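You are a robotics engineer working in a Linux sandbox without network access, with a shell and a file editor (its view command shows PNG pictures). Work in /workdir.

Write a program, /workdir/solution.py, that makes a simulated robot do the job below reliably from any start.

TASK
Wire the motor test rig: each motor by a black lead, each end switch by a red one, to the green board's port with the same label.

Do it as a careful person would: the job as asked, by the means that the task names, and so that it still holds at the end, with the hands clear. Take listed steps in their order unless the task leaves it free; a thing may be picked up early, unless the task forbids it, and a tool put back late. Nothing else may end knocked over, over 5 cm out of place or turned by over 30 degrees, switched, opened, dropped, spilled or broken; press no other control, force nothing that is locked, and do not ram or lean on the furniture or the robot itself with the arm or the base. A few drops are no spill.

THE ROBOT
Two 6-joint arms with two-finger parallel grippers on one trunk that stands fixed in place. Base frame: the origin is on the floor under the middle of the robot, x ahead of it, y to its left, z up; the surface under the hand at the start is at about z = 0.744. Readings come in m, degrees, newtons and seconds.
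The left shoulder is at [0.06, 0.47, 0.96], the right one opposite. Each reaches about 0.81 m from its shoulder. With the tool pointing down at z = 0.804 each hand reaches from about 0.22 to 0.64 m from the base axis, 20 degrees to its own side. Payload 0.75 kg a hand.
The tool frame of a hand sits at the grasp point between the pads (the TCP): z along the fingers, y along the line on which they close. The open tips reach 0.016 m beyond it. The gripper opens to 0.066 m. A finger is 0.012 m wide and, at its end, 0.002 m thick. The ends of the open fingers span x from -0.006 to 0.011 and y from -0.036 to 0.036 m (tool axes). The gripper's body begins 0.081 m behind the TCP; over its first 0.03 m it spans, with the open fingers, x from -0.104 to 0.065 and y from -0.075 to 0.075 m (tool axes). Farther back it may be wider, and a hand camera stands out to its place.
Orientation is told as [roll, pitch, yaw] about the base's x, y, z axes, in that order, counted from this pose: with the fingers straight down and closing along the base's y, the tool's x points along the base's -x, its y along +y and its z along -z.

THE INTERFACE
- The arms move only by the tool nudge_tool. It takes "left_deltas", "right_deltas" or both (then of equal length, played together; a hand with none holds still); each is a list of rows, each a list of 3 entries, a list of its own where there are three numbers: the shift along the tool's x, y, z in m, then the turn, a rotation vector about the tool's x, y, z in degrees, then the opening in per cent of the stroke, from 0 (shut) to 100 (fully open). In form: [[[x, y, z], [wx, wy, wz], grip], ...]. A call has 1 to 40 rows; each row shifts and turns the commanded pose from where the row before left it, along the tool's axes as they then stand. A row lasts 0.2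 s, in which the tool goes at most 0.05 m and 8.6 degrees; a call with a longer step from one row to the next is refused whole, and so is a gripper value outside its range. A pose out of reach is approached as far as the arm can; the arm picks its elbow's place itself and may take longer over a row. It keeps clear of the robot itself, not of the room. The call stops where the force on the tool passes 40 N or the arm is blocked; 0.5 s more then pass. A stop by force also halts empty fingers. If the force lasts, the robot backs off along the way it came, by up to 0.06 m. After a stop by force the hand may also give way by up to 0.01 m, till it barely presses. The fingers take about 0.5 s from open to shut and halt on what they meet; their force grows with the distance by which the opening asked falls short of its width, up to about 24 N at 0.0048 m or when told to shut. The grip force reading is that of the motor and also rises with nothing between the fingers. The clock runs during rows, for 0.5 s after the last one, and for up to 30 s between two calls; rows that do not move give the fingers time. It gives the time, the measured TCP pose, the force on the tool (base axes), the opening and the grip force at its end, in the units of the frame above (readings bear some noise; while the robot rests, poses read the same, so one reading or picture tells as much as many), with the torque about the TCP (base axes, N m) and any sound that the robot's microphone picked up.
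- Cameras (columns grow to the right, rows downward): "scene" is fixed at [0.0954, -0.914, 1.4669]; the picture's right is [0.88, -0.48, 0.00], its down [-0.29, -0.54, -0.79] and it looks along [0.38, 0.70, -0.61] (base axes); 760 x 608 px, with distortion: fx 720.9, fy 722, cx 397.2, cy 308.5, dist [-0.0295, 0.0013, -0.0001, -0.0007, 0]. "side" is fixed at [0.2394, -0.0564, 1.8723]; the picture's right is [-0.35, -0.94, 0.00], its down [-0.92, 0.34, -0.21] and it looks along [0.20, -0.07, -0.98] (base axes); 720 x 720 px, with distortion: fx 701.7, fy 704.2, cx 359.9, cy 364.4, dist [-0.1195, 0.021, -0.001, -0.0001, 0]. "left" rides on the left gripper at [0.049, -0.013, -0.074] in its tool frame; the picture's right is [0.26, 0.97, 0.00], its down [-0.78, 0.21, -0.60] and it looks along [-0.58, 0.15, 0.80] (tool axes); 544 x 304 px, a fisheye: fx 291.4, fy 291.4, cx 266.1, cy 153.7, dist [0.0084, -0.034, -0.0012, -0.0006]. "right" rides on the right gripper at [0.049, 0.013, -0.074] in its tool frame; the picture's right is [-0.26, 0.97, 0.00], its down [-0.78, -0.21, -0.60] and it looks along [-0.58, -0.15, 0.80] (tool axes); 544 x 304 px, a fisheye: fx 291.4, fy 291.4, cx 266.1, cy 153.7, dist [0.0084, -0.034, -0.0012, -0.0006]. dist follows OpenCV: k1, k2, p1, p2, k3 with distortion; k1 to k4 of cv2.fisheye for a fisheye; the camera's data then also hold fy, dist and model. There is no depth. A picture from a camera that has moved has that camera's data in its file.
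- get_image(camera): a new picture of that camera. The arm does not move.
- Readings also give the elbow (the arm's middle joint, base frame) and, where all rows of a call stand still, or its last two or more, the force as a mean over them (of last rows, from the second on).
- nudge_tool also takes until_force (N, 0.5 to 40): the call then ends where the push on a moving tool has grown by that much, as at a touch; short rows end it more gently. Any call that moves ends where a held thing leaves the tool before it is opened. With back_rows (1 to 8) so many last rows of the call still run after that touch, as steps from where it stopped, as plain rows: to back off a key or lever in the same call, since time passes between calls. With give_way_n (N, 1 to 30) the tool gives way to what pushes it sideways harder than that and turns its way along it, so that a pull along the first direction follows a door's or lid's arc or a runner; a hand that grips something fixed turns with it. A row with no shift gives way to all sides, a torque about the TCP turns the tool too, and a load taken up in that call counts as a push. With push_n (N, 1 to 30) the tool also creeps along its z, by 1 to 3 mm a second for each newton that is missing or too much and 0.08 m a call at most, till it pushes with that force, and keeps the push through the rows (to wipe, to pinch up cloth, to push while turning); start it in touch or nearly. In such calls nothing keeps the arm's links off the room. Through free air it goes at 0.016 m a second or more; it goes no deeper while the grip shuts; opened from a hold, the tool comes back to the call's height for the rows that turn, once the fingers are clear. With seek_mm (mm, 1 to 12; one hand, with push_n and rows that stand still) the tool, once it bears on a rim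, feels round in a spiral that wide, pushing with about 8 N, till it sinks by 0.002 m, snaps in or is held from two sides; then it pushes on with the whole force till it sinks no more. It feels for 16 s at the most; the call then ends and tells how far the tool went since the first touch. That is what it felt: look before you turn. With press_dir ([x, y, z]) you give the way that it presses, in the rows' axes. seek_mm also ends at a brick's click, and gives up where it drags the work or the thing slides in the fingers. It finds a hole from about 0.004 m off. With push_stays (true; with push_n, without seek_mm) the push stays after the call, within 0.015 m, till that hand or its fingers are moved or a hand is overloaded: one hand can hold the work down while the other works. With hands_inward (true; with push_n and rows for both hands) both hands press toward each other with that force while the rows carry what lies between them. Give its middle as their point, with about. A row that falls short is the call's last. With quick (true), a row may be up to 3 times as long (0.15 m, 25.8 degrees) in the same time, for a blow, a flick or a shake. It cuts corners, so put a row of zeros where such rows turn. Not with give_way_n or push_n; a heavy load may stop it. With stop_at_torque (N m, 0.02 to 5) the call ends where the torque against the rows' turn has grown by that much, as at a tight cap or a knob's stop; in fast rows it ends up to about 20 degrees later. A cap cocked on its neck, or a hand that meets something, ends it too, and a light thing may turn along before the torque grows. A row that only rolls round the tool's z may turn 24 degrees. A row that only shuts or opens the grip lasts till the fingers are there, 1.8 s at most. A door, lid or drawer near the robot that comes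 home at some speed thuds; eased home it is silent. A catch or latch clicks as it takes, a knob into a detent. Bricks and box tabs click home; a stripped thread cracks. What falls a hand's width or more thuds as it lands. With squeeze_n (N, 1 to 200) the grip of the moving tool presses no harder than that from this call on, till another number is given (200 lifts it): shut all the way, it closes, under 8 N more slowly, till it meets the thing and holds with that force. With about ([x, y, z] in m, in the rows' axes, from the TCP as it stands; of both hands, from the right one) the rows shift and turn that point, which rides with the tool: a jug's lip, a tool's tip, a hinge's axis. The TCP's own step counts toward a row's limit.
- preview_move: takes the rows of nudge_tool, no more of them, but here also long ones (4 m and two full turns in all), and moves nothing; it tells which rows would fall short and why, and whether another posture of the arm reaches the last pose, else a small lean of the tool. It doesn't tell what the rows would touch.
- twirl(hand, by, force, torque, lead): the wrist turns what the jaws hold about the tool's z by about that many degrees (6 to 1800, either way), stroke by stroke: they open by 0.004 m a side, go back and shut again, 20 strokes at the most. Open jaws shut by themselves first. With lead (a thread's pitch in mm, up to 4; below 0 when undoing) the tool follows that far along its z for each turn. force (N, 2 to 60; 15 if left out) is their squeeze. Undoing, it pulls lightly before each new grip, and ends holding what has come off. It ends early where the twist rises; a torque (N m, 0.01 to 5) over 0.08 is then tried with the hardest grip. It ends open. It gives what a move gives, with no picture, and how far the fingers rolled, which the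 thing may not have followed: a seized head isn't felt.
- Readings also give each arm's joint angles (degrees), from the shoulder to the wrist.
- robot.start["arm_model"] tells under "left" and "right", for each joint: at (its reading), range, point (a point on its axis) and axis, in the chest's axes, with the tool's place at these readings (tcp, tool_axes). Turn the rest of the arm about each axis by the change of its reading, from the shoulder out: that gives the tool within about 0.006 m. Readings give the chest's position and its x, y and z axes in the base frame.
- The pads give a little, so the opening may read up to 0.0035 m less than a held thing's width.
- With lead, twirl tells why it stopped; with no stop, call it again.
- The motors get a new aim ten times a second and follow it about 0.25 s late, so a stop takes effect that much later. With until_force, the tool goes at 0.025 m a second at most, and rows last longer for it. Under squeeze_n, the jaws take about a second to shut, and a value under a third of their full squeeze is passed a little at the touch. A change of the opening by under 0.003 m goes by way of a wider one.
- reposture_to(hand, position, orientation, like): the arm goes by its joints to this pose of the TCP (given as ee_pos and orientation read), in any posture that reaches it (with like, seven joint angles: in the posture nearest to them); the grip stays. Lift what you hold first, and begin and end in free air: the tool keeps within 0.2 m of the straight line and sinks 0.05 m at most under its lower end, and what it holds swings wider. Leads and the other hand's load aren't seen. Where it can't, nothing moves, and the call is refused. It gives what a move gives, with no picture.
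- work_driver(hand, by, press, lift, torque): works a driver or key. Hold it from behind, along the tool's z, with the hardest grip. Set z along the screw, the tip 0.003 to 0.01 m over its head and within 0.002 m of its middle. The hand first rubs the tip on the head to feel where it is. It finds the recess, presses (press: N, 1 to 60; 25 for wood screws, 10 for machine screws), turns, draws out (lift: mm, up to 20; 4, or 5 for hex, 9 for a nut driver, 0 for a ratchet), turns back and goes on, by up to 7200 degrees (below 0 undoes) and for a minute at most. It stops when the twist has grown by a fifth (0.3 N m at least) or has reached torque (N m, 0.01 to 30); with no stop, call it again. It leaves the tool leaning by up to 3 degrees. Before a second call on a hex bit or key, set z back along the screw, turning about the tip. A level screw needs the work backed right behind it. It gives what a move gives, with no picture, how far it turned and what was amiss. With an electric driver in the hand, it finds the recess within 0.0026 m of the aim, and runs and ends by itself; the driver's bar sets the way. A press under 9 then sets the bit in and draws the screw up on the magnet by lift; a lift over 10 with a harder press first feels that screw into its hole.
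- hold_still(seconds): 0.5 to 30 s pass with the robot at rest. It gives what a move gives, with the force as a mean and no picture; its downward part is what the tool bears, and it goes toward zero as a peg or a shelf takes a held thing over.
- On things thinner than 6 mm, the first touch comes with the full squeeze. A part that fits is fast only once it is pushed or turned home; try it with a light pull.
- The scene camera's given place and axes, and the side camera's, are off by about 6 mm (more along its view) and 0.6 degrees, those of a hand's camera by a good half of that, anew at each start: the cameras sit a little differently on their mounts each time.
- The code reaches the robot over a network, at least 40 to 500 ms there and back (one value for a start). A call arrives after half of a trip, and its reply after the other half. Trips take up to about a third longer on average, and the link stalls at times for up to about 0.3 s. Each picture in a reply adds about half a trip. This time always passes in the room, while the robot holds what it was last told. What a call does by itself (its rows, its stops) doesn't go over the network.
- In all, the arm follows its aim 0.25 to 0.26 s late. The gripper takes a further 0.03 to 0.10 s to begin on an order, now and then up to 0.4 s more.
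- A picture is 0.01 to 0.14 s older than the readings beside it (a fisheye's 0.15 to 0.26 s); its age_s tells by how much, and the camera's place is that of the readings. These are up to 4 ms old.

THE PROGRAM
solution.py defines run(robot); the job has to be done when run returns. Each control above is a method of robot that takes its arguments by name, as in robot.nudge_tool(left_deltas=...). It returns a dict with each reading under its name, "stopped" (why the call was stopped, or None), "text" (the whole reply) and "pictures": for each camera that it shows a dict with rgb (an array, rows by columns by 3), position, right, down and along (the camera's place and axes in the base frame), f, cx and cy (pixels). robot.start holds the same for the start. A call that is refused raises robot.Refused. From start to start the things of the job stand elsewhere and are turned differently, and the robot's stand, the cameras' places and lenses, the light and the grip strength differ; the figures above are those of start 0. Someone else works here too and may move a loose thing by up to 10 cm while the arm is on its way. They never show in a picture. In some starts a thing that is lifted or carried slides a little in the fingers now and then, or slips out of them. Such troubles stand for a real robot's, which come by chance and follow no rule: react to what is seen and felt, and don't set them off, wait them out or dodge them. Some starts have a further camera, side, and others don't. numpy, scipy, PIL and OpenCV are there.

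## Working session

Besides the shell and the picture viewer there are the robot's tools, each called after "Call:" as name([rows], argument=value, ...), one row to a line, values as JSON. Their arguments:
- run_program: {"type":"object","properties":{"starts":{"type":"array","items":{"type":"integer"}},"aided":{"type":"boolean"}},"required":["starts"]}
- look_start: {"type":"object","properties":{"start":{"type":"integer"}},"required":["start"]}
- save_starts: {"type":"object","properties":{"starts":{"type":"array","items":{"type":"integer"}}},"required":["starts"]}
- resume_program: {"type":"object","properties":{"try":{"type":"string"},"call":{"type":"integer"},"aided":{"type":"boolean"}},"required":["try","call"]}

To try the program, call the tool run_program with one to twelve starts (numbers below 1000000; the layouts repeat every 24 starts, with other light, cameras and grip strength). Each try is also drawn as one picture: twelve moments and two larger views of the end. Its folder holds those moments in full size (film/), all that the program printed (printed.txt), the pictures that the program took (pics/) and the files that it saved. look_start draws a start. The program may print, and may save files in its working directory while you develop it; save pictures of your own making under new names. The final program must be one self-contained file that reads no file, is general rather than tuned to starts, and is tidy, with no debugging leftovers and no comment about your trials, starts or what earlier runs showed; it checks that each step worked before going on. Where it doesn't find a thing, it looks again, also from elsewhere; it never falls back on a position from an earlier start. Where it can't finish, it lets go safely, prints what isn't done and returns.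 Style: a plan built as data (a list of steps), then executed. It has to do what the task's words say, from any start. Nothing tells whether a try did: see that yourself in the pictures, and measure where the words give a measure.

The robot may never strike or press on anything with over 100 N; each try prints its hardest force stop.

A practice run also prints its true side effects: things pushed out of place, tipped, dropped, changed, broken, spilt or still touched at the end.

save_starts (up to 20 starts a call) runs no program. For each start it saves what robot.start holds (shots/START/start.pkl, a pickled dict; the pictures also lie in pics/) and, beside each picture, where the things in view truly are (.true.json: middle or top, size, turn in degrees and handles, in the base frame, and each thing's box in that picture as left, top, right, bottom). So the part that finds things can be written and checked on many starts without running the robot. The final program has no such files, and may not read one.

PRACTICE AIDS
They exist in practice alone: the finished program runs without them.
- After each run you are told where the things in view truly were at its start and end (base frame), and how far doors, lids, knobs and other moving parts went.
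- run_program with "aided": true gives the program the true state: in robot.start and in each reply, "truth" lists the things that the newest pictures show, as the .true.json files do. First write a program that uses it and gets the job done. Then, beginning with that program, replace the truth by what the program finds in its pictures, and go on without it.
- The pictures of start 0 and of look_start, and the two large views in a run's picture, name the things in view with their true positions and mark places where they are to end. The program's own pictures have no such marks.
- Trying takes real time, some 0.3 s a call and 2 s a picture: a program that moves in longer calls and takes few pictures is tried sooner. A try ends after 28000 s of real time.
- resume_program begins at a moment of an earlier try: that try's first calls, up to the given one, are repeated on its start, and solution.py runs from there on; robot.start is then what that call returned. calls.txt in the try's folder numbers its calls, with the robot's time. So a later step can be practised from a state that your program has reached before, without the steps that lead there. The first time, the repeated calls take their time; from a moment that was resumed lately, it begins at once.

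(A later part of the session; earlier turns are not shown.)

```bash
cd /workdir; cat parts/p1*.py parts/p2*.py
```

```text
import functools
import itertools
import math

import cv2
import numpy as np
from scipy.spatial.transform import Rotation

UP = np.array([0.0, 0.0, 1.0])
TABLE_Z = 0.74

def unit(v):
    v = np.asarray(v, float)
    return v / (np.sqrt((v * v).sum(-1, keepdims=True)) + 1e-12)

def cross(a, b):
    a, b = np.asarray(a, float), np.asarray(b, float)
    return a[..., [1, 2, 0]] * b[..., [2, 0, 1]] - a[..., [2, 0, 1]] * b[..., [1, 2, 0]]

def turn(vector):
    return Rotation.from_rotvec(vector).as_matrix()

def about(axis, degrees):
    c, s = math.cos(math.radians(degrees)), math.sin(math.radians(degrees))
    R, i, j = np.eye(3), (axis + 1) % 3, (axis + 2) % 3
    R[i, i], R[i, j], R[j, i], R[j, j] = c, -s, s, c
    return R

def rotvec(R):
    return Rotation.from_matrix(R).as_rotvec()

def wrapped(degrees):
    return (degrees + 180) % 360 - 180

def bearing(v):
    return math.degrees(math.atan2(v[1], v[0]))

def angle(a, b):
    return float(np.degrees(np.arccos(np.clip(unit(a) @ unit(b), -1, 1))))

class Pose:
    """A rigid frame: rotation R and origin p."""
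    def __init__(self, R=np.eye(3), p=(0, 0, 0)):
        self.R, self.p = np.array(R, float), np.array(p, float)
    def __matmul__(self, other):
        return Pose(self.R @ other.R, self(other.p))
    def __call__(self, points):
        return np.asarray(points) @ self.R.T + self.p
    @property
    def inv(self):
        return Pose(self.R.T, -self.p @ self.R)
    def shifted(self, shift):
        return Pose(self.R, self.p + shift)
    def turned(self, R, centre):
        return Pose(R @ self.R, R @ (self.p - centre) + centre)

DOWN = np.diag([-1.0, 1.0, -1.0])
def tool(yaw=0.0, lean=0.0):
    """Tool axes; lean > 0 lowers the hand camera's side."""
    return about(2, yaw) @ about(1, -lean) @ DOWN

# ---------------------------------------------------------------- pictures
class View:
    def __init__(self, picture):
        self.rgb = picture["rgb"]
        self.img = cv2.GaussianBlur(self.rgb.astype(np.float32), (0, 0), 0.7)
        u, _, v = np.linalg.svd(np.column_stack([picture["right"], picture["down"], picture["along"]]))
        self.pose = Pose(u @ v, picture["position"])
        self.f = np.array([picture["f"], picture.get("fy", picture["f"])])
        self.c = np.array([picture["cx"], picture["cy"]])
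        self.k = np.r_[picture.get("dist", []), np.zeros(5)]
        self.fisheye = picture.get("model") == "fisheye"
        self.size = np.array(self.rgb.shape[1::-1])
        self.rim = np.pad(np.zeros(self.size[::-1] - 6, np.float32), 3, constant_values=1)
        if self.fisheye:
            rows, columns = np.indices(self.rim.shape)
            self.rim[np.hypot(columns - self.c[0], rows - self.c[1]) > 1.02 * self.f[0]] = 1
        self.blocked = self.rim

    def project(self, points):
        q, k = (np.asarray(points) - self.pose.p) @ self.pose.R, self.k
        r = np.hypot(q[..., 0], q[..., 1]) + 1e-12
        t = np.arctan2(r, q[..., 2])
        if self.fisheye:
            s = np.minimum(t, 1.15) ** 2
            xy = q[..., :2] * (t * (1 + s * (k[0] + s * (k[1] + s * (k[2] + s * k[3])))) / r)[..., None]
        else:
            xy = q[..., :2] * (np.tan(np.minimum(t, 1.0)) / r)[..., None]
            a, b = xy[..., 0], xy[..., 1]
            s = a * a + b * b
            xy = xy * (1 + s * (k[0] + s * (k[1] + s * k[4])))[..., None] + np.stack(
                [2 * k[2] * a * b + k[3] * (s + 2 * a * a), k[2] * (s + 2 * b * b) + 2 * k[3] * a * b], -1)
        return xy * self.f + self.c

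    def rays(self, uv):
        xy, k = (np.asarray(uv, float) - self.c) / self.f, self.k
        seen = np.linalg.norm(xy, axis=-1) + 1e-12
        t = seen
        for _ in range(10):
            s = t * t
            t = seen / (1 + s * (k[0] + s * (k[1] + (s * (k[2] + s * k[3]) if self.fisheye else 0))))
        t = t if self.fisheye else np.arctan(t)
        return np.concatenate([xy * (np.sin(t) / seen)[..., None], np.cos(t)[..., None]], -1) @ self.pose.R.T

    def on_plane(self, uv, z):
        d = self.rays(uv)
        return self.pose.p + d * ((z - self.pose.p[2]) / np.minimum(d[..., 2], -1e-3))[..., None]

    def sample(self, uv, image=None):
        image = self.img if image is None else image
        m = np.asarray(uv, np.float32)
        out = cv2.remap(image, m.reshape(m.shape[0], -1, 2), None, cv2.INTER_LINEAR, borderMode=cv2.BORDER_REPLICATE)
        return out.reshape(m.shape[:-1] + image.shape[2:])

    def shows(self, uv):
        return self.sample(uv, self.blocked) < 0.01


def across(view, points, tangents, outward):
    """The pixels of edge points and their outward normals in the picture."""
    u = view.project(points)
    t = view.project(points + 1e-4 * tangents) - u
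    n = unit(np.stack([-t[:, 1], t[:, 0]], 1))
    return u, n * np.where(np.sum(n * (view.project(points + 1e-4 * outward) - u), 1) < 0, -1, 1)[:, None]


def find_edges(view, points, tangents, outward, colours, reach):
    """Seeks each model edge across its direction; gives pixel, normal, offset, shown and found."""
    u, n = across(view, points, tangents, outward)
    s = np.arange(-reach - 1.5, reach + 1.51, 0.5)
    profile = view.sample(u[:, None] + s[None, :, None] * n[:, None])
    step, s = profile[:, :-2] - profile[:, 2:], s[1:-1]
    g = np.where(colours.any(1)[:, None], np.einsum("nsc,nc->ns", step, colours), np.linalg.norm(step, axis=2))
    peak = (g[:, 1:-1] >= g[:, :-2]) & (g[:, 1:-1] > g[:, 2:]) & (g[:, 1:-1] > 4)
    score = np.where(peak, np.maximum(g[:, 1:-1], 0) ** 0.4 * np.exp(-0.5 * (s[1:-1] / reach) ** 2), 0)
    i, j = np.arange(len(u)), score.argmax(1) + 1
    a, b, c = g[i, j - 1], g[i, j], g[i, j + 1]
    offset = s[j] + 0.25 * (a - c) / np.minimum(a - 2 * b + c, -1e-6)
    shown = view.shows(u)
    found = shown & peak.any(1)
    return u, n, np.where(found, offset, 0), shown, found


def spread(metres, degrees, axes=np.eye(3)):
    """The covariance of a pose: shifts along and turns about the given axes."""
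    both = np.kron(np.eye(2), axes)
    return both @ np.diag(np.r_[np.ones(3) * metres, np.ones(3) * np.radians(degrees)] ** 2) @ both.T


class Fit:
    """A model's pose fitted to the edges in some pictures, with a prior about the first guess."""
    def __init__(self, views, model, pose, covariance, reaches, centre=None, moved=np.zeros(6)):
        centre, prior = pose.p if centre is None else centre, np.linalg.inv(covariance)
        pose, centre = pose.turned(turn(moved[3:]), centre).shifted(moved[:3]), centre + moved[:3]
        for reach in reaches:
            u, J, offset, shown, found = map(np.concatenate, zip(*[self.measure(view, model, pose, centre, reach) for view in views]))
            step = np.zeros(6)
            for scale in reach * np.array([1, 0.7, 0.5, 0.4, 0.4]):
                w = found / (1 + ((offset - J @ step) / scale) ** 2) ** 2 / max(reach / 2, 1) ** 2
                H = J.T @ (J * w[:, None]) + prior
                step = np.linalg.solve(H, J.T @ (w * offset) - prior @ moved)
            pose = pose.turned(turn(step[3:]), centre).shifted(step[:3])
            centre, moved = centre + step[:3], moved + step
        self.model, self.pose, self.moved, self.u, self.shown = model, pose, moved, u, shown
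        self.good = found & (np.abs(offset - J @ step) < 0.8)
        self.count = int(self.good.sum())
        self.share = self.count / max(shown.sum(), 1)
        self.covariance = np.linalg.inv(H)
        self.strain = float(moved @ prior @ moved)
        self.score = float(np.mean([edge_scores(view, model, pose, np.zeros((1, 3))) for view in views]))

    @staticmethod
    def measure(view, model, pose, centre, reach):
        E = model(pose.inv(view.pose.p))
        P = pose(E[:, :3])
        u, n, offset, shown, found = find_edges(view, P, E[:, 3:6] @ pose.R.T, E[:, 6:9] @ pose.R.T, E[:, 9:12], reach)
        G = np.stack([np.sum((view.project(P + 1e-5 * e) - u) * n, 1) / 1e-5 for e in np.eye(3)], 1)
        return u, np.hstack([G, cross(P - centre, G)]), offset, shown, found


def edge_scores(view, model, pose, shifts):
    """How well the model's edges show in the picture, for each shift of its pose (0 to 1)."""
    E = model(pose.inv(view.pose.p))
    P = pose(E[:, :3])
    _, n = across(view, P, E[:, 3:6] @ pose.R.T, E[:, 6:9] @ pose.R.T)
    u = view.project(P + shifts[:, None])
    step = view.sample(u - 1.2 * n) - view.sample(u + 1.2 * n)
    g = np.where(E[:, 9:12].any(1), np.einsum("snc,nc->sn", step, E[:, 9:12]), np.linalg.norm(step, axis=2))
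    return np.where(view.shows(u), np.maximum(g, 0) / (np.abs(g) + 18), 0.3).mean(1)


def edge(a, b, outward, colour, count, inset=0.05):
    a, b = np.asarray(a, float), np.asarray(b, float)
    E, s = np.empty((count, 12)), inset + (1 - 2 * inset) * (np.arange(count) + 0.5) / count
    E[:, :3], E[:, 3:6], E[:, 6:9], E[:, 9:] = a + s[:, None] * (b - a), unit(b - a), outward, colour
    return E

# ---------------------------------------------------------------- the rig
COLOURS = dict(wood=(190, 150, 90), board=(35, 90, 45), white=(215, 210, 195), red=(180, 50, 40), green=(60, 145, 65),
               blue=(55, 90, 155), yellow=(200, 150, 40), table=(115, 125, 130), dark=(40, 40, 40), grey=(120, 120, 115))
PLANK_Z, BOARD_Z = 0.009, 0.0168
BOARD_PORTS = [(-0.030, y, 0.0276) for y in (0.06, 0.02, -0.02, -0.06)] + [(0.0411, y, 0.0276) for y in (0.05, -0.05)]
PART_PORTS = [(-0.0191, y, 0.0618) for y in (0.285, 0.215, -0.215, -0.285)] + [(-0.025, y, 0.0258) for y in (0.142, -0.142)]
PORTS = np.array(BOARD_PORTS + PART_PORTS)
WIDE = np.array([1, 1, 1, 1, 0, 0] * 2, bool)
LABELS = np.array([(-0.053, y, BOARD_Z, 0.018, 0.030) for _, y, _ in BOARD_PORTS[:4]]
                  + [(0.0192, y, BOARD_Z, 0.018, 0.056) for _, y, _ in BOARD_PORTS[4:]]
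                  + [(-0.057, y, PLANK_Z, 0.018, 0.04 if abs(y) > 0.2 else 0.06) for _, y, _ in PART_PORTS])
LABEL_COLOURS = "red green blue yellow red green red blue green yellow green red".split()
# Boxes standing on the table: middle x, middle y, top z, size x, size y.
SOLIDS = np.array([(0, 0, PLANK_Z, 0.159, 0.659), (0, 0, BOARD_Z, 0.135, 0.19)]
                  + [(*p, 0.019, 0.022 if wide else 0.019) for p, wide in zip(PORTS, WIDE)]
                  + [(-0.007, y, 0.025, 0.015, 0.015) for _, y, _ in BOARD_PORTS[:4]]
                  + [box for _, y, _ in PART_PORTS[:4] for box in ((-0.009, y, 0.051, 0.044, 0.043), (0.014, y, 0.056, 0.004, 0.05), (0.027, y, 0.038, 0.024, 0.015))]
                  + [(0.009, y, 0.019, 0.02, 0.022) for _, y, _ in PART_PORTS[4:]])

def outline(x, y, z, a, b, inside, outside, counts):
    colour = unit(np.subtract(COLOURS[inside], COLOURS[outside]))
    corners = [np.array([x + i * a / 2, y + j * b / 2, z]) for i, j in ((1, 1), (-1, 1), (-1, -1), (1, -1))]
    return np.vstack([edge(corners[i], corners[(i + 1) % 4], out, colour, counts[i % 2])
                      for i, out in enumerate(((0, 1, 0), (-1, 0, 0), (0, -1, 0), (1, 0, 0)))])

def rig_edges():
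    parts = [outline(0, 0, PLANK_Z, 0.1588, 0.6586, "wood", "table", (16, 70)), outline(0, 0, BOARD_Z, 0.135, 0.1898, "board", "wood", (16, 24))]
    for i, (port, wide) in enumerate(zip(PORTS, WIDE)):
        parts.append(outline(*port, 0.019, 0.022 if wide else 0.019, "white", "grey", (5, 6)))
        parts.append(outline(*port, 0.0065, 0.0137 if wide else 0.0096, "dark", "white", (2, 4)))
        parts.append(outline(*LABELS[i], LABEL_COLOURS[i], "board" if i < 6 else "wood", (4, 8)))
    parts += [outline(-0.013, y, 0.011, 0.055, 0.038, "red", "wood", (10, 5)) for _, y, _ in PART_PORTS[4:]]
    return np.vstack(parts)

RIG_EDGES = rig_edges()

def unhidden(points, eye, solids=SOLIDS):
    half = np.column_stack([solids[:, 3:] / 2 - 5e-4, solids[:, 2] - 5e-4])
    middle = np.column_stack([solids[:, :2], np.zeros(len(solids))])
    d = (eye - points)[:, None] + 1e-12
    a, b = (middle - half - points[:, None]) / d, (middle + half - points[:, None]) / d
    return ~(np.maximum(a, b).min(-1) > np.maximum(np.minimum(a, b).max(-1), 0)).any(1)

def rig_heights():
    heights = np.zeros((200, 700))
    for x, y, z, a, b in SOLIDS[np.argsort(SOLIDS[:, 2])] * 1000:
        heights[round(x - a / 2) + 100:round(x + a / 2) + 100, round(y - b / 2) + 350:round(y + b / 2) + 350] = z / 1000
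    return heights

HEIGHTS = rig_heights()

def floor_height(points):
    """The height of the rig, or 0 for the table, under points in the rig's frame."""
    return HEIGHTS[np.clip(points[..., 0] * 1000 + 100, 0, 199).astype(int), np.clip(points[..., 1] * 1000 + 350, 0, 699).astype(int)]

def rig_model(eye):
    return RIG_EDGES[unhidden(RIG_EDGES[:, :3], eye)]

# ---------------------------------------------------------------- plugs
THICK, BODY, NOSE = 0.011, 0.0197, 0.0073
LEAD_RADIUS, ROUND = 0.0018, 0.001
WARM, DARKER = unit([1.0, 0.6, 0.25]), -unit([0.2, 1.0, 1.0])

class PlugShape:
    """A plug as it lies, flat or on its edge: origin at the shoulder, x up, y across, z along the nose.

    Wide plugs belong to the black leads. Called with an eye's place, it gives the edges seen from there."""
    def __init__(self, wide, on_edge):
        self.wide, self.on_edge = wide, on_edge
        sizes = np.array([(THICK, 0.017), (0.005, 0.012)] if wide else [(THICK, 0.013), (0.005, 0.0082)])
        (self.thick, self.width), self.nose_size = sizes[:, ::-1] if on_edge else sizes
        signs = np.array([(a, b, c) for a in (-1, 1) for b in (-1, 1) for c in (-1, 1)])
        self.half, self.middle = np.array([self.thick, self.width, BODY]) / 2, np.array([0, 0, -BODY / 2])
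        self.body = signs * (self.half - ROUND) + self.middle
        self.nose = np.vstack([np.column_stack([signs[::2, :2] * (self.nose_size / 2 - inset), np.full(4, z)])
                               for inset, z in ((0, 0), (0, NOSE - 0.0015), (0.001, NOSE))])
        self.points = np.vstack([self.body, self.nose])
        self.top = np.array([(self.thick / 2, y, z) for y in np.linspace(-0.4, 0.4, 4) * self.width for z in np.linspace(-0.018, -0.002, 5)])

    def __call__(self, eye):
        distance = np.linalg.norm(eye)
        step = 0.08 if distance > 0.2 else 0.025
        return self.edges(*unit(np.round(eye / distance / step)) * math.exp(round(math.log(distance) / (4 * step)) * 4 * step))

    @functools.cache
    def edges(self, *eye):
        eye = np.array(eye)
        ahead = unit(-eye)
        side = unit(cross(ahead, [0.3, 0.5, 0.8]))
        basis = np.column_stack([side, cross(ahead, side)]) * np.linalg.norm(eye)
        flat = lambda P: (P - eye) @ basis / ((P - eye) @ ahead)[..., None]
        body, nose = [V[cv2.convexHull((1000 * flat(V)).astype(np.float32), returnPoints=False)[:, 0]] for V in (self.body, self.nose)]

        def beyond(part, E):
            rim = flat(part)
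            normal = unit((np.roll(rim, -1, 0) - rim)[:, ::-1] * [1, -1])
            normal *= np.sign(np.sum(normal * (rim - rim.mean(0)), 1))[:, None]
            return E[np.sum((flat(E[:, :3])[:, None] - rim) * normal, 2).max(1) > 0.0004 + ROUND]

        out = []
        for own, other in ((body, nose), (nose, body)):
            lengths = np.linalg.norm(flat(own) - flat(np.roll(own, -1, 0)), axis=1)
            for a, b, length in zip(own, np.roll(own, -1, 0), lengths):
                if length > 0.0013:
                    outward = unit(cross(b - a, a - eye))
                    outward *= np.sign(outward @ (a - own.mean(0)))
                    colour, rim = WARM * (max(a[2], b[2]) > -BODY / 2), outward * ROUND * (own is body)
                    E = edge(a + rim, b + rim, outward, colour, int(length / 0.0012), 0.0)
                    out.append(beyond(other, E) if own is nose or eye[2] > 0 else E)
        facing = np.sign(eye - self.middle) * (np.abs(eye - self.middle) - self.half > 0.14 * np.linalg.norm(eye))
        for i, j, k in ((0, 1, 2), (0, 2, 1), (1, 2, 0)):
            if facing[i] and facing[j]:
                along = np.eye(3)[k] * self.half[k]
                corner = self.middle + (self.half - 0.3 * ROUND) * facing * (1 - np.eye(3)[k])
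                out.append(edge(corner - along, corner + along, np.eye(3)[i], np.zeros(3), int(self.half[k] / 0.0007), 0.08))
        root, near = np.array([0, 0, -BODY]), unit(eye * [1, 1, 0])
        for s in (1, -1):
            side = s * cross(near, UP)
            E = edge(root + side * LEAD_RADIUS, root + side * LEAD_RADIUS - 0.005 * UP, side, DARKER, 5)
            out.append(E if eye[2] < -BODY else beyond(body, E))
        if eye[2] < -BODY:
            out.append(edge(*(root + LEAD_RADIUS * (0.95 * near + s * 0.5 * side) for s in (1, -1)), near, DARKER, 8))
        return np.vstack(out)

SHAPES = {(wide, on_edge): PlugShape(wide, on_edge) for wide in (True, False) for on_edge in (False, True)}


def lying(heading):
    """Axes of a plug that lies flat with its nose along the heading (radians)."""
    nose = np.array([np.cos(heading), np.sin(heading), 0])
    return np.column_stack([UP, cross(nose, UP), nose])


def seek_plug(view, shape, guesses, shifts, covariance, reaches):
    """The best fit of a plug, begun from the most promising of these poses, each at its best shift."""
    found = []
    for pose in guesses:
        scores = edge_scores(view, shape, pose, shifts)
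        found.append((scores.max(), pose.shifted(shifts[scores.argmax()])))
    fits = [Fit([view], shape, pose, covariance, reaches, pose([0, 0, -0.01])) for _, pose in sorted(found, key=lambda f: -f[0])[:3]]
    return max(fits, key=lambda fit: fit.score)


def plug_in_hand(view, shape, guess, slide, swing):
    """Seeks the held plug round a guess in the tool's frame, slid and swung by up to so much."""
    view.blocked = view.rim
    steps = np.arange(-slide, slide + 1e-4, 0.0006)
    shifts = np.array([(x, 0, z) for x in steps for z in steps]) @ view.tool.R.T
    guesses = [view.tool @ guess.turned(about(1, a), PINCH) for a in np.arange(-swing, swing + 1, 4)]
    return seek_plug(view, shape, guesses, shifts, spread([0.001, 0.0004, 0.001], [1.5, 4, 1.5], view.tool.R), (3, 2, 2))


def plug_at_rest(view, shape, guess, within):
    """Seeks a lying plug round a guess: as it was thought to lie, else rolled over or tilted."""
    shifts, middle = plane_grid(-within, within, -within, within, 0, 0.0009).reshape(-1, 3), guess([0, 0, -0.01])
    other, fits = SHAPES[shape.wide, not shape.on_edge], []
    for model, doubt in ((shape, 0), (other, 0.03)):
        guesses = [guess.turned(about(2, a), middle).shifted((model.thick - shape.thick) / 2 * UP) for a in np.arange(-1, 1.1, 0.5) * within * 1300]
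        fits.append((seek_plug(view, model, guesses, shifts, spread([0.0015, 0.002, 0.002], [6, 5, 5], guess.R), (6, 4, 3, 2, 2)), doubt))
        if fits[0][0].score > 0.8:
            break
    if max(fit.score for fit, _ in fits) < 0.65:
        guesses = [guess.turned(guess.R @ about(1, a) @ about(2, b) @ guess.R.T, middle).shifted(0.00015 * max(abs(a), abs(b)) * UP)
                   for a in (-35, -18, 0, 18, 35) for b in (-25, 0, 25)]
        fits += [(seek_plug(view, model, guesses, shifts, spread(0.003, 10), (8, 6, 4, 3, 2, 2)), 0.04) for model in (shape, other)]
    return max(fits, key=lambda entry: entry[0].score - entry[1])[0]
```

```bash
cd /workdir; cat parts/p3*.py
```

```text
# ---------------------------------------------------------------- arms
SIDES = ("left", "right")
SHOULDERS = {"left": np.array([0.06, 0.47, 0.96]), "right": np.array([0.06, -0.47, 0.96])}
UPPER, FORE, HAND = 0.3059, 0.3, 0.2
FLANGE = np.array([[0, 0, 1.0], [0, 1, 0], [-1, 0, 0]])
PINCH = np.array([0.004, 0.0, 0.016])
STROKE = 0.066

def joints_of(side, pose):
    w = pose.p - HAND * pose.R[:, 2] - SHOULDERS[side]
    d, azimuth = np.linalg.norm(w), np.degrees(np.arctan2(w[1], w[0]))
    rise = np.degrees(np.arcsin(w[2] / d))
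    upper = rise + np.degrees(np.arccos(np.clip((UPPER ** 2 + d * d - FORE ** 2) / (2 * UPPER * d), -1, 1)))
    fore = rise - np.degrees(np.arccos(np.clip((FORE ** 2 + d * d - UPPER ** 2) / (2 * FORE * d), -1, 1)))
    M = (about(2, azimuth) @ about(1, -fore)).T @ pose.R @ FLANGE.T
    wrist = np.degrees([np.arctan2(M[1, 0], -M[2, 0]), np.arccos(np.clip(M[0, 0], -1, 1)), np.arctan2(M[0, 1], M[0, 2])])
    return np.r_[azimuth, -upper, upper - fore, wrist]

def pose_of(side, q):
    A = about(2, q[0]) @ about(1, q[1])
    B = A @ about(1, q[2])
    R = B @ about(0, q[3]) @ about(1, q[4]) @ about(0, q[5]) @ FLANGE
    return Pose(R, SHOULDERS[side] + UPPER * A[:, 0] + FORE * B[:, 0] + HAND * R[:, 2])

def stretch(side, pose):
    return float(np.linalg.norm(pose.p - HAND * pose.R[:, 2] - SHOULDERS[side]))

def yaw_of(side, pose):
    """The hand's yaw, counted along the way that the wrist's range lets it turn from 0."""
    q = joints_of(side, pose)
    rough = q[0] - q[5] - q[3] * math.cos(math.radians(q[4]))
    return rough + wrapped(math.degrees(math.atan2(-pose.R[0, 1], pose.R[1, 1])) - rough)

def within_reach(side, pose, longest=0.594):
    """Whether the arm takes this pose well inside its joints' ranges and with its wrist bent."""
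    if not 0.15 < stretch(side, pose) < longest:
        return False
    q = joints_of(side, pose)
    return abs(q[3]) < 75 and 12 < q[4] < 120 and abs(q[5]) < 166

def finger_edges(opening):
    y, dark = opening / 2, -unit([1, 1, 1])
    one = np.vstack([edge((-0.0006, y, 0.016), (-0.0188, y + 0.005, -0.034), (0, -1, 0), dark, 25, 0.02),
                     edge((-0.0006, y, 0.016), (0.0089, y, 0.016), (0, -1, 0), dark, 8),
                     edge((0.0089, y + 0.0033, 0.016), (0.0169, y + 0.0204, -0.024), (0.7, 0.7, 0), dark, 25, 0.02)])
    return np.vstack([one, one * ([1, -1, 1] * 3 + [1, 1, 1])])

FINGER_PARTS = [np.array(part) / 1000 for part in (
    [(-0.6, 0, 16), (8.9, 0, 16), (8.9, 3.3, 16), (-0.6, 3.3, 16), (-24, 6.5, -48), (22, 6.5, -48), (22, 30, -48), (-24, 30, -48)],
    [(x, y, z) for x, z in ((22, -40), (29, -46), (30, -56), (10, -62)) for y in (5, 33)],
    [(x, y, z) for x in (-30, 20) for y in (7, 45) for z in (-55, -62)])]


class Calibration:
    """A Kalman filter over the rig's place and the errors of both arms, fed by pictures of the rig.

    Each arm has six joint offsets, a tilt and a shift of its base, and a turn of its hand."""
    ARM = np.r_[0.7, 0.8, 0.8, 2.2, 2.2, 2.5, 0.7, 0.7, 0.002, 0.002, 0.002, 0.3, 0.3, 0.3]
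    SLOTS = {"left": slice(3, 17), "right": slice(17, 31)}

    def __init__(self, x, y, yaw):
        self.scale = np.r_[0.012, 0.012, 1.0, self.ARM, self.ARM]
        self.x, self.P = np.r_[x, y, yaw, np.zeros(28)], np.diag(self.scale ** 2)

    def rig(self, x=None):
        x = self.x if x is None else x
        return Pose(about(2, x[2]), (x[0], x[1], TABLE_Z))

    def errors(self, side, x):
        e = x[self.SLOTS[side]]
        base = Pose().turned(about(0, e[6]) @ about(1, e[7]), SHOULDERS[side]).shifted(e[8:11])
        return base, e[:6], Pose().turned(turn(np.radians(e[11:])), PINCH)

    def true(self, side, read, x=None):
        base, offsets, hand = self.errors(side, self.x if x is None else x)
        return base @ pose_of(side, joints_of(side, read) + offsets) @ hand

    def joints(self, side, true):
        base, offsets, hand = self.errors(side, self.x)
        return joints_of(side, base.inv @ true @ hand.inv) - offsets

    def observe(self, side, read, view, learn=True):
        """Fits the rig in a hand's picture; gives the fit, or None where the rig isn't made out."""
        rig, centre, J = self.rig(), view.tool(PINCH), np.zeros((6, len(self.x)))
        for i in np.r_[0:3, self.SLOTS[side]]:
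            x = self.x + 0.01 * self.scale[i] * np.eye(len(self.x))[i]
            change = view.tool @ self.true(side, read, x).inv @ self.rig(x) @ rig.inv
            J[:, i] = np.r_[change(centre) - centre, rotvec(change.R)] / (0.01 * self.scale[i])
        S = J @ self.P @ J.T + spread(0.0008, 0.25)
        unsure = np.sqrt(np.trace(S[:3, :3])) > 0.005
        guesses = [np.zeros(6)] + (list(np.random.default_rng(0).normal(size=(12, 6)) @ np.linalg.cholesky(S).T) if unsure else [])
        best = None
        for guess in guesses:
            fit = Fit([view], rig_model, rig, S, (20, 14, 10, 8, 5, 3, 2, 2) if unsure else (8, 6, 4, 3, 2, 2), centre, guess)
            best = fit if best is None or fit.count > best.count else best
            if best.share > 0.85:
                break
        if best.share < 0.55 or best.count < (150 if unsure else 25) or best.strain > 60:
            return None
        if learn:
            gain = self.P @ J.T @ np.linalg.inv(S)
            self.x, self.P = self.x + gain @ best.moved, self.P - gain @ (S - best.covariance) @ gain.T
        return best


class Arm:
    """One arm with its camera. Poses are true ones; only aim and read are in the motors' terms."""
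    SLACK = np.array([[0.25, -0.35, -0.1, 0.05, 0.15, 0.15], [-0.2, -1.1, -0.7, -0.3, -0.15, -0.15]])

    def __init__(self, robot, side, calibration):
        self.robot, self.side, self.calibration, self.heard = robot, side, calibration, ""
        self.note(robot.start)
        self.aim, self.adrift, self.grip, self.slack = self.read, True, 100.0, self.SLACK.copy()
        s = 1 if side == "right" else -1
        u, _, v = np.linalg.svd(np.array([[-0.2553 * s, -0.777, -0.5755], [0.9669, -0.205 * s, -0.152 * s], [0, -0.595, 0.8036]]))
        self.told_mount = self.mount = Pose(u @ v, (0.049, 0.013 * s, -0.074))

    def note(self, reply):
        self.reply, self.heard = reply, self.heard + str(reply.get("heard") or "")
        R = Rotation.from_euler("xyz", reply[self.side + "_orientation"], degrees=True).as_matrix() @ DOWN
        self.read = Pose(R, reply[self.side + "_ee_pos"])
        self.opening, self.force = reply[self.side + "_opening"], np.array(reply[self.side + "_wrist_force"])

    @property
    def pose(self):
        return self.calibration.true(self.side, self.read)

    @property
    def goal(self):
        return self.calibration.true(self.side, self.aim)

    def look(self, learn=True):
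        """A picture, placed by the rig where that shows."""
        view = View(self.robot.get_image(camera=self.side)["pictures"][self.side])
        self.read = view.pose @ self.told_mount.inv
        view.pose, view.fingers = self.mount, np.zeros(view.blocked.shape, np.uint8)
        for s in (1, -1):
            for part in FINGER_PARTS:
                P = (part + [0, self.opening / 2, 0]) * [1, s, 1]
                P = np.vstack([(P[:, None] * k + P * (1 - k)).reshape(-1, 3) for k in (0.25, 0.5)])
                cv2.fillConvexPoly(view.fingers, cv2.convexHull(np.round(view.project(P)).astype(np.int32)), 1)
        view.blocked = np.maximum(view.rim, cv2.dilate(view.fingers, np.ones((5, 5))))
        view.tool = self.pose
        view.pose = view.tool @ self.mount
        view.rig = self.calibration.observe(self.side, self.read, view, learn)
        if view.rig:
            view.tool = self.calibration.rig() @ view.rig.pose.inv @ view.tool
            view.pose = view.tool @ self.mount
        return view

    def find_mount(self, picture):
        """Finds the camera's place on the hand from the open fingers."""
        view, edges = View(picture), finger_edges(self.opening)
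        view.pose = self.told_mount
        fit = Fit([view], lambda eye: edges, Pose(), spread(0.003, 0.25), (20, 20, 14, 10, 8, 5, 3, 2, 2), view.pose.p)
        if fit.share > 0.75:
            self.mount = fit.pose.inv @ view.pose
        return fit

    def send(self, rows, **options):
        for i in range(0, len(rows), 40):
            self.note(self.robot.nudge_tool(**{self.side + "_deltas": rows[i:i + 40]}, **options))
            if self.reply["stopped"]:
                self.aim, self.adrift = self.read, True
                return False
        if "push_n" in options:
            self.aim, self.adrift = self.read, True
        return True

    def anchor(self):
        """After a push or a stop the motors' aim is unknown: sets it anew, in free air."""
        if self.adrift:
            aim = pose_of(self.side, joints_of(self.side, self.read) + self.SLACK.mean(0))
            self.note(self.robot.reposture_to(
                hand=self.side, position=aim.p.tolist(), like=self.reply[self.side + "_joint angles"],
                orientation=Rotation.from_matrix(aim.R @ DOWN).as_euler("xyz", degrees=True).tolist()))
            self.aim, self.adrift = aim, False

    def between(self, a, b, count):
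        """Poses from a to b along a straight line, the wrist rolling within its range."""
        shares = np.arange(1, count + 1) / count
        poses = [Pose(a.R @ turn(s * rotvec(a.R.T @ b.R)), a.p + s * (b.p - a.p)) for s in shares]
        first, last = joints_of(self.side, a)[5], joints_of(self.side, b)[5]
        if abs(last - first) > 60:
            swing = unit(cross(a.R[:, 2], b.R[:, 2])) * np.radians(angle(a.R[:, 2], b.R[:, 2]))
            for i, s in enumerate(shares):
                pose = Pose(turn(s * swing) @ a.R, poses[i].p)
                poses[i] = Pose(pose.R @ about(2, first + s * (last - first) - joints_of(self.side, pose)[5]), pose.p)
        return poses

    def rows(self, aims, step, sweep):
        rows = []
        for aim in aims:
            count = max(1, int(np.ceil(np.linalg.norm(aim.p - self.aim.p) / step)))
            while True:
                poses = [self.aim] + self.between(self.aim, aim, count)
                steps = [a.inv @ b for a, b in zip(poses, poses[1:])]
                widest = max(np.degrees(np.linalg.norm(rotvec(s.R))) for s in steps)
                if widest <= sweep or count > 120:
                    break
                count = max(count + 1, int(count * widest / sweep))
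            rows += [[s.p.tolist(), np.degrees(rotvec(s.R)).tolist(), self.grip] for s in steps]
            self.aim = aim
        return rows

    def drive(self, aims, step=0.04, sweep=8.0, rest=0, gap=None, **options):
        if gap is not None:
            self.grip = float(np.clip(100 * gap / STROKE, 0, 100))
        return self.send(self.rows(aims, step, sweep) + [[[0, 0, 0], [0, 0, 0], self.grip]] * rest, **options)

    def go(self, *goals, **options):
        lead = self.SLACK.mean(0)
        return self.drive([pose_of(self.side, self.calibration.joints(self.side, goal) + lead) for goal in goals], **options)

    def shift(self, *shifts, **options):
        """Moves the aim by these steps in the base's axes."""
        return self.drive([self.aim.shifted(s) for s in np.cumsum(shifts, 0)], **options)

    def settle(self, goal, within=0.0015, tries=4, point=PINCH):
        """Brings the hand to the goal, aiming each joint past it by its friction."""
        want = self.calibration.joints(self.side, goal)
        for _ in range(tries):
            now = joints_of(self.side, self.read)
            way = np.where(np.abs(want - now) > 0.09, np.sign(want - now), 0)
            aim = np.where(way == 0, now + self.slack.mean(0), want + np.where(way > 0, *self.slack))
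            if not self.drive([pose_of(self.side, aim)], step=0.012, sweep=4, rest=1):
                return False
            reached = joints_of(self.side, self.read)
            stuck = (reached - now) * way < 0.05
            for row, sign in enumerate((1, -1)):
                self.slack[row] += (way == sign) * np.where(stuck, 0.25 * sign, 0.7 * (aim - reached - self.slack[row]))
            self.slack = np.clip(self.slack, self.SLACK - [[0.5], [1.2]], self.SLACK + [[1.0], [0.5]])
            if np.all(np.abs(self.pose(point) - goal(point)) < within):
                break
        return True
```

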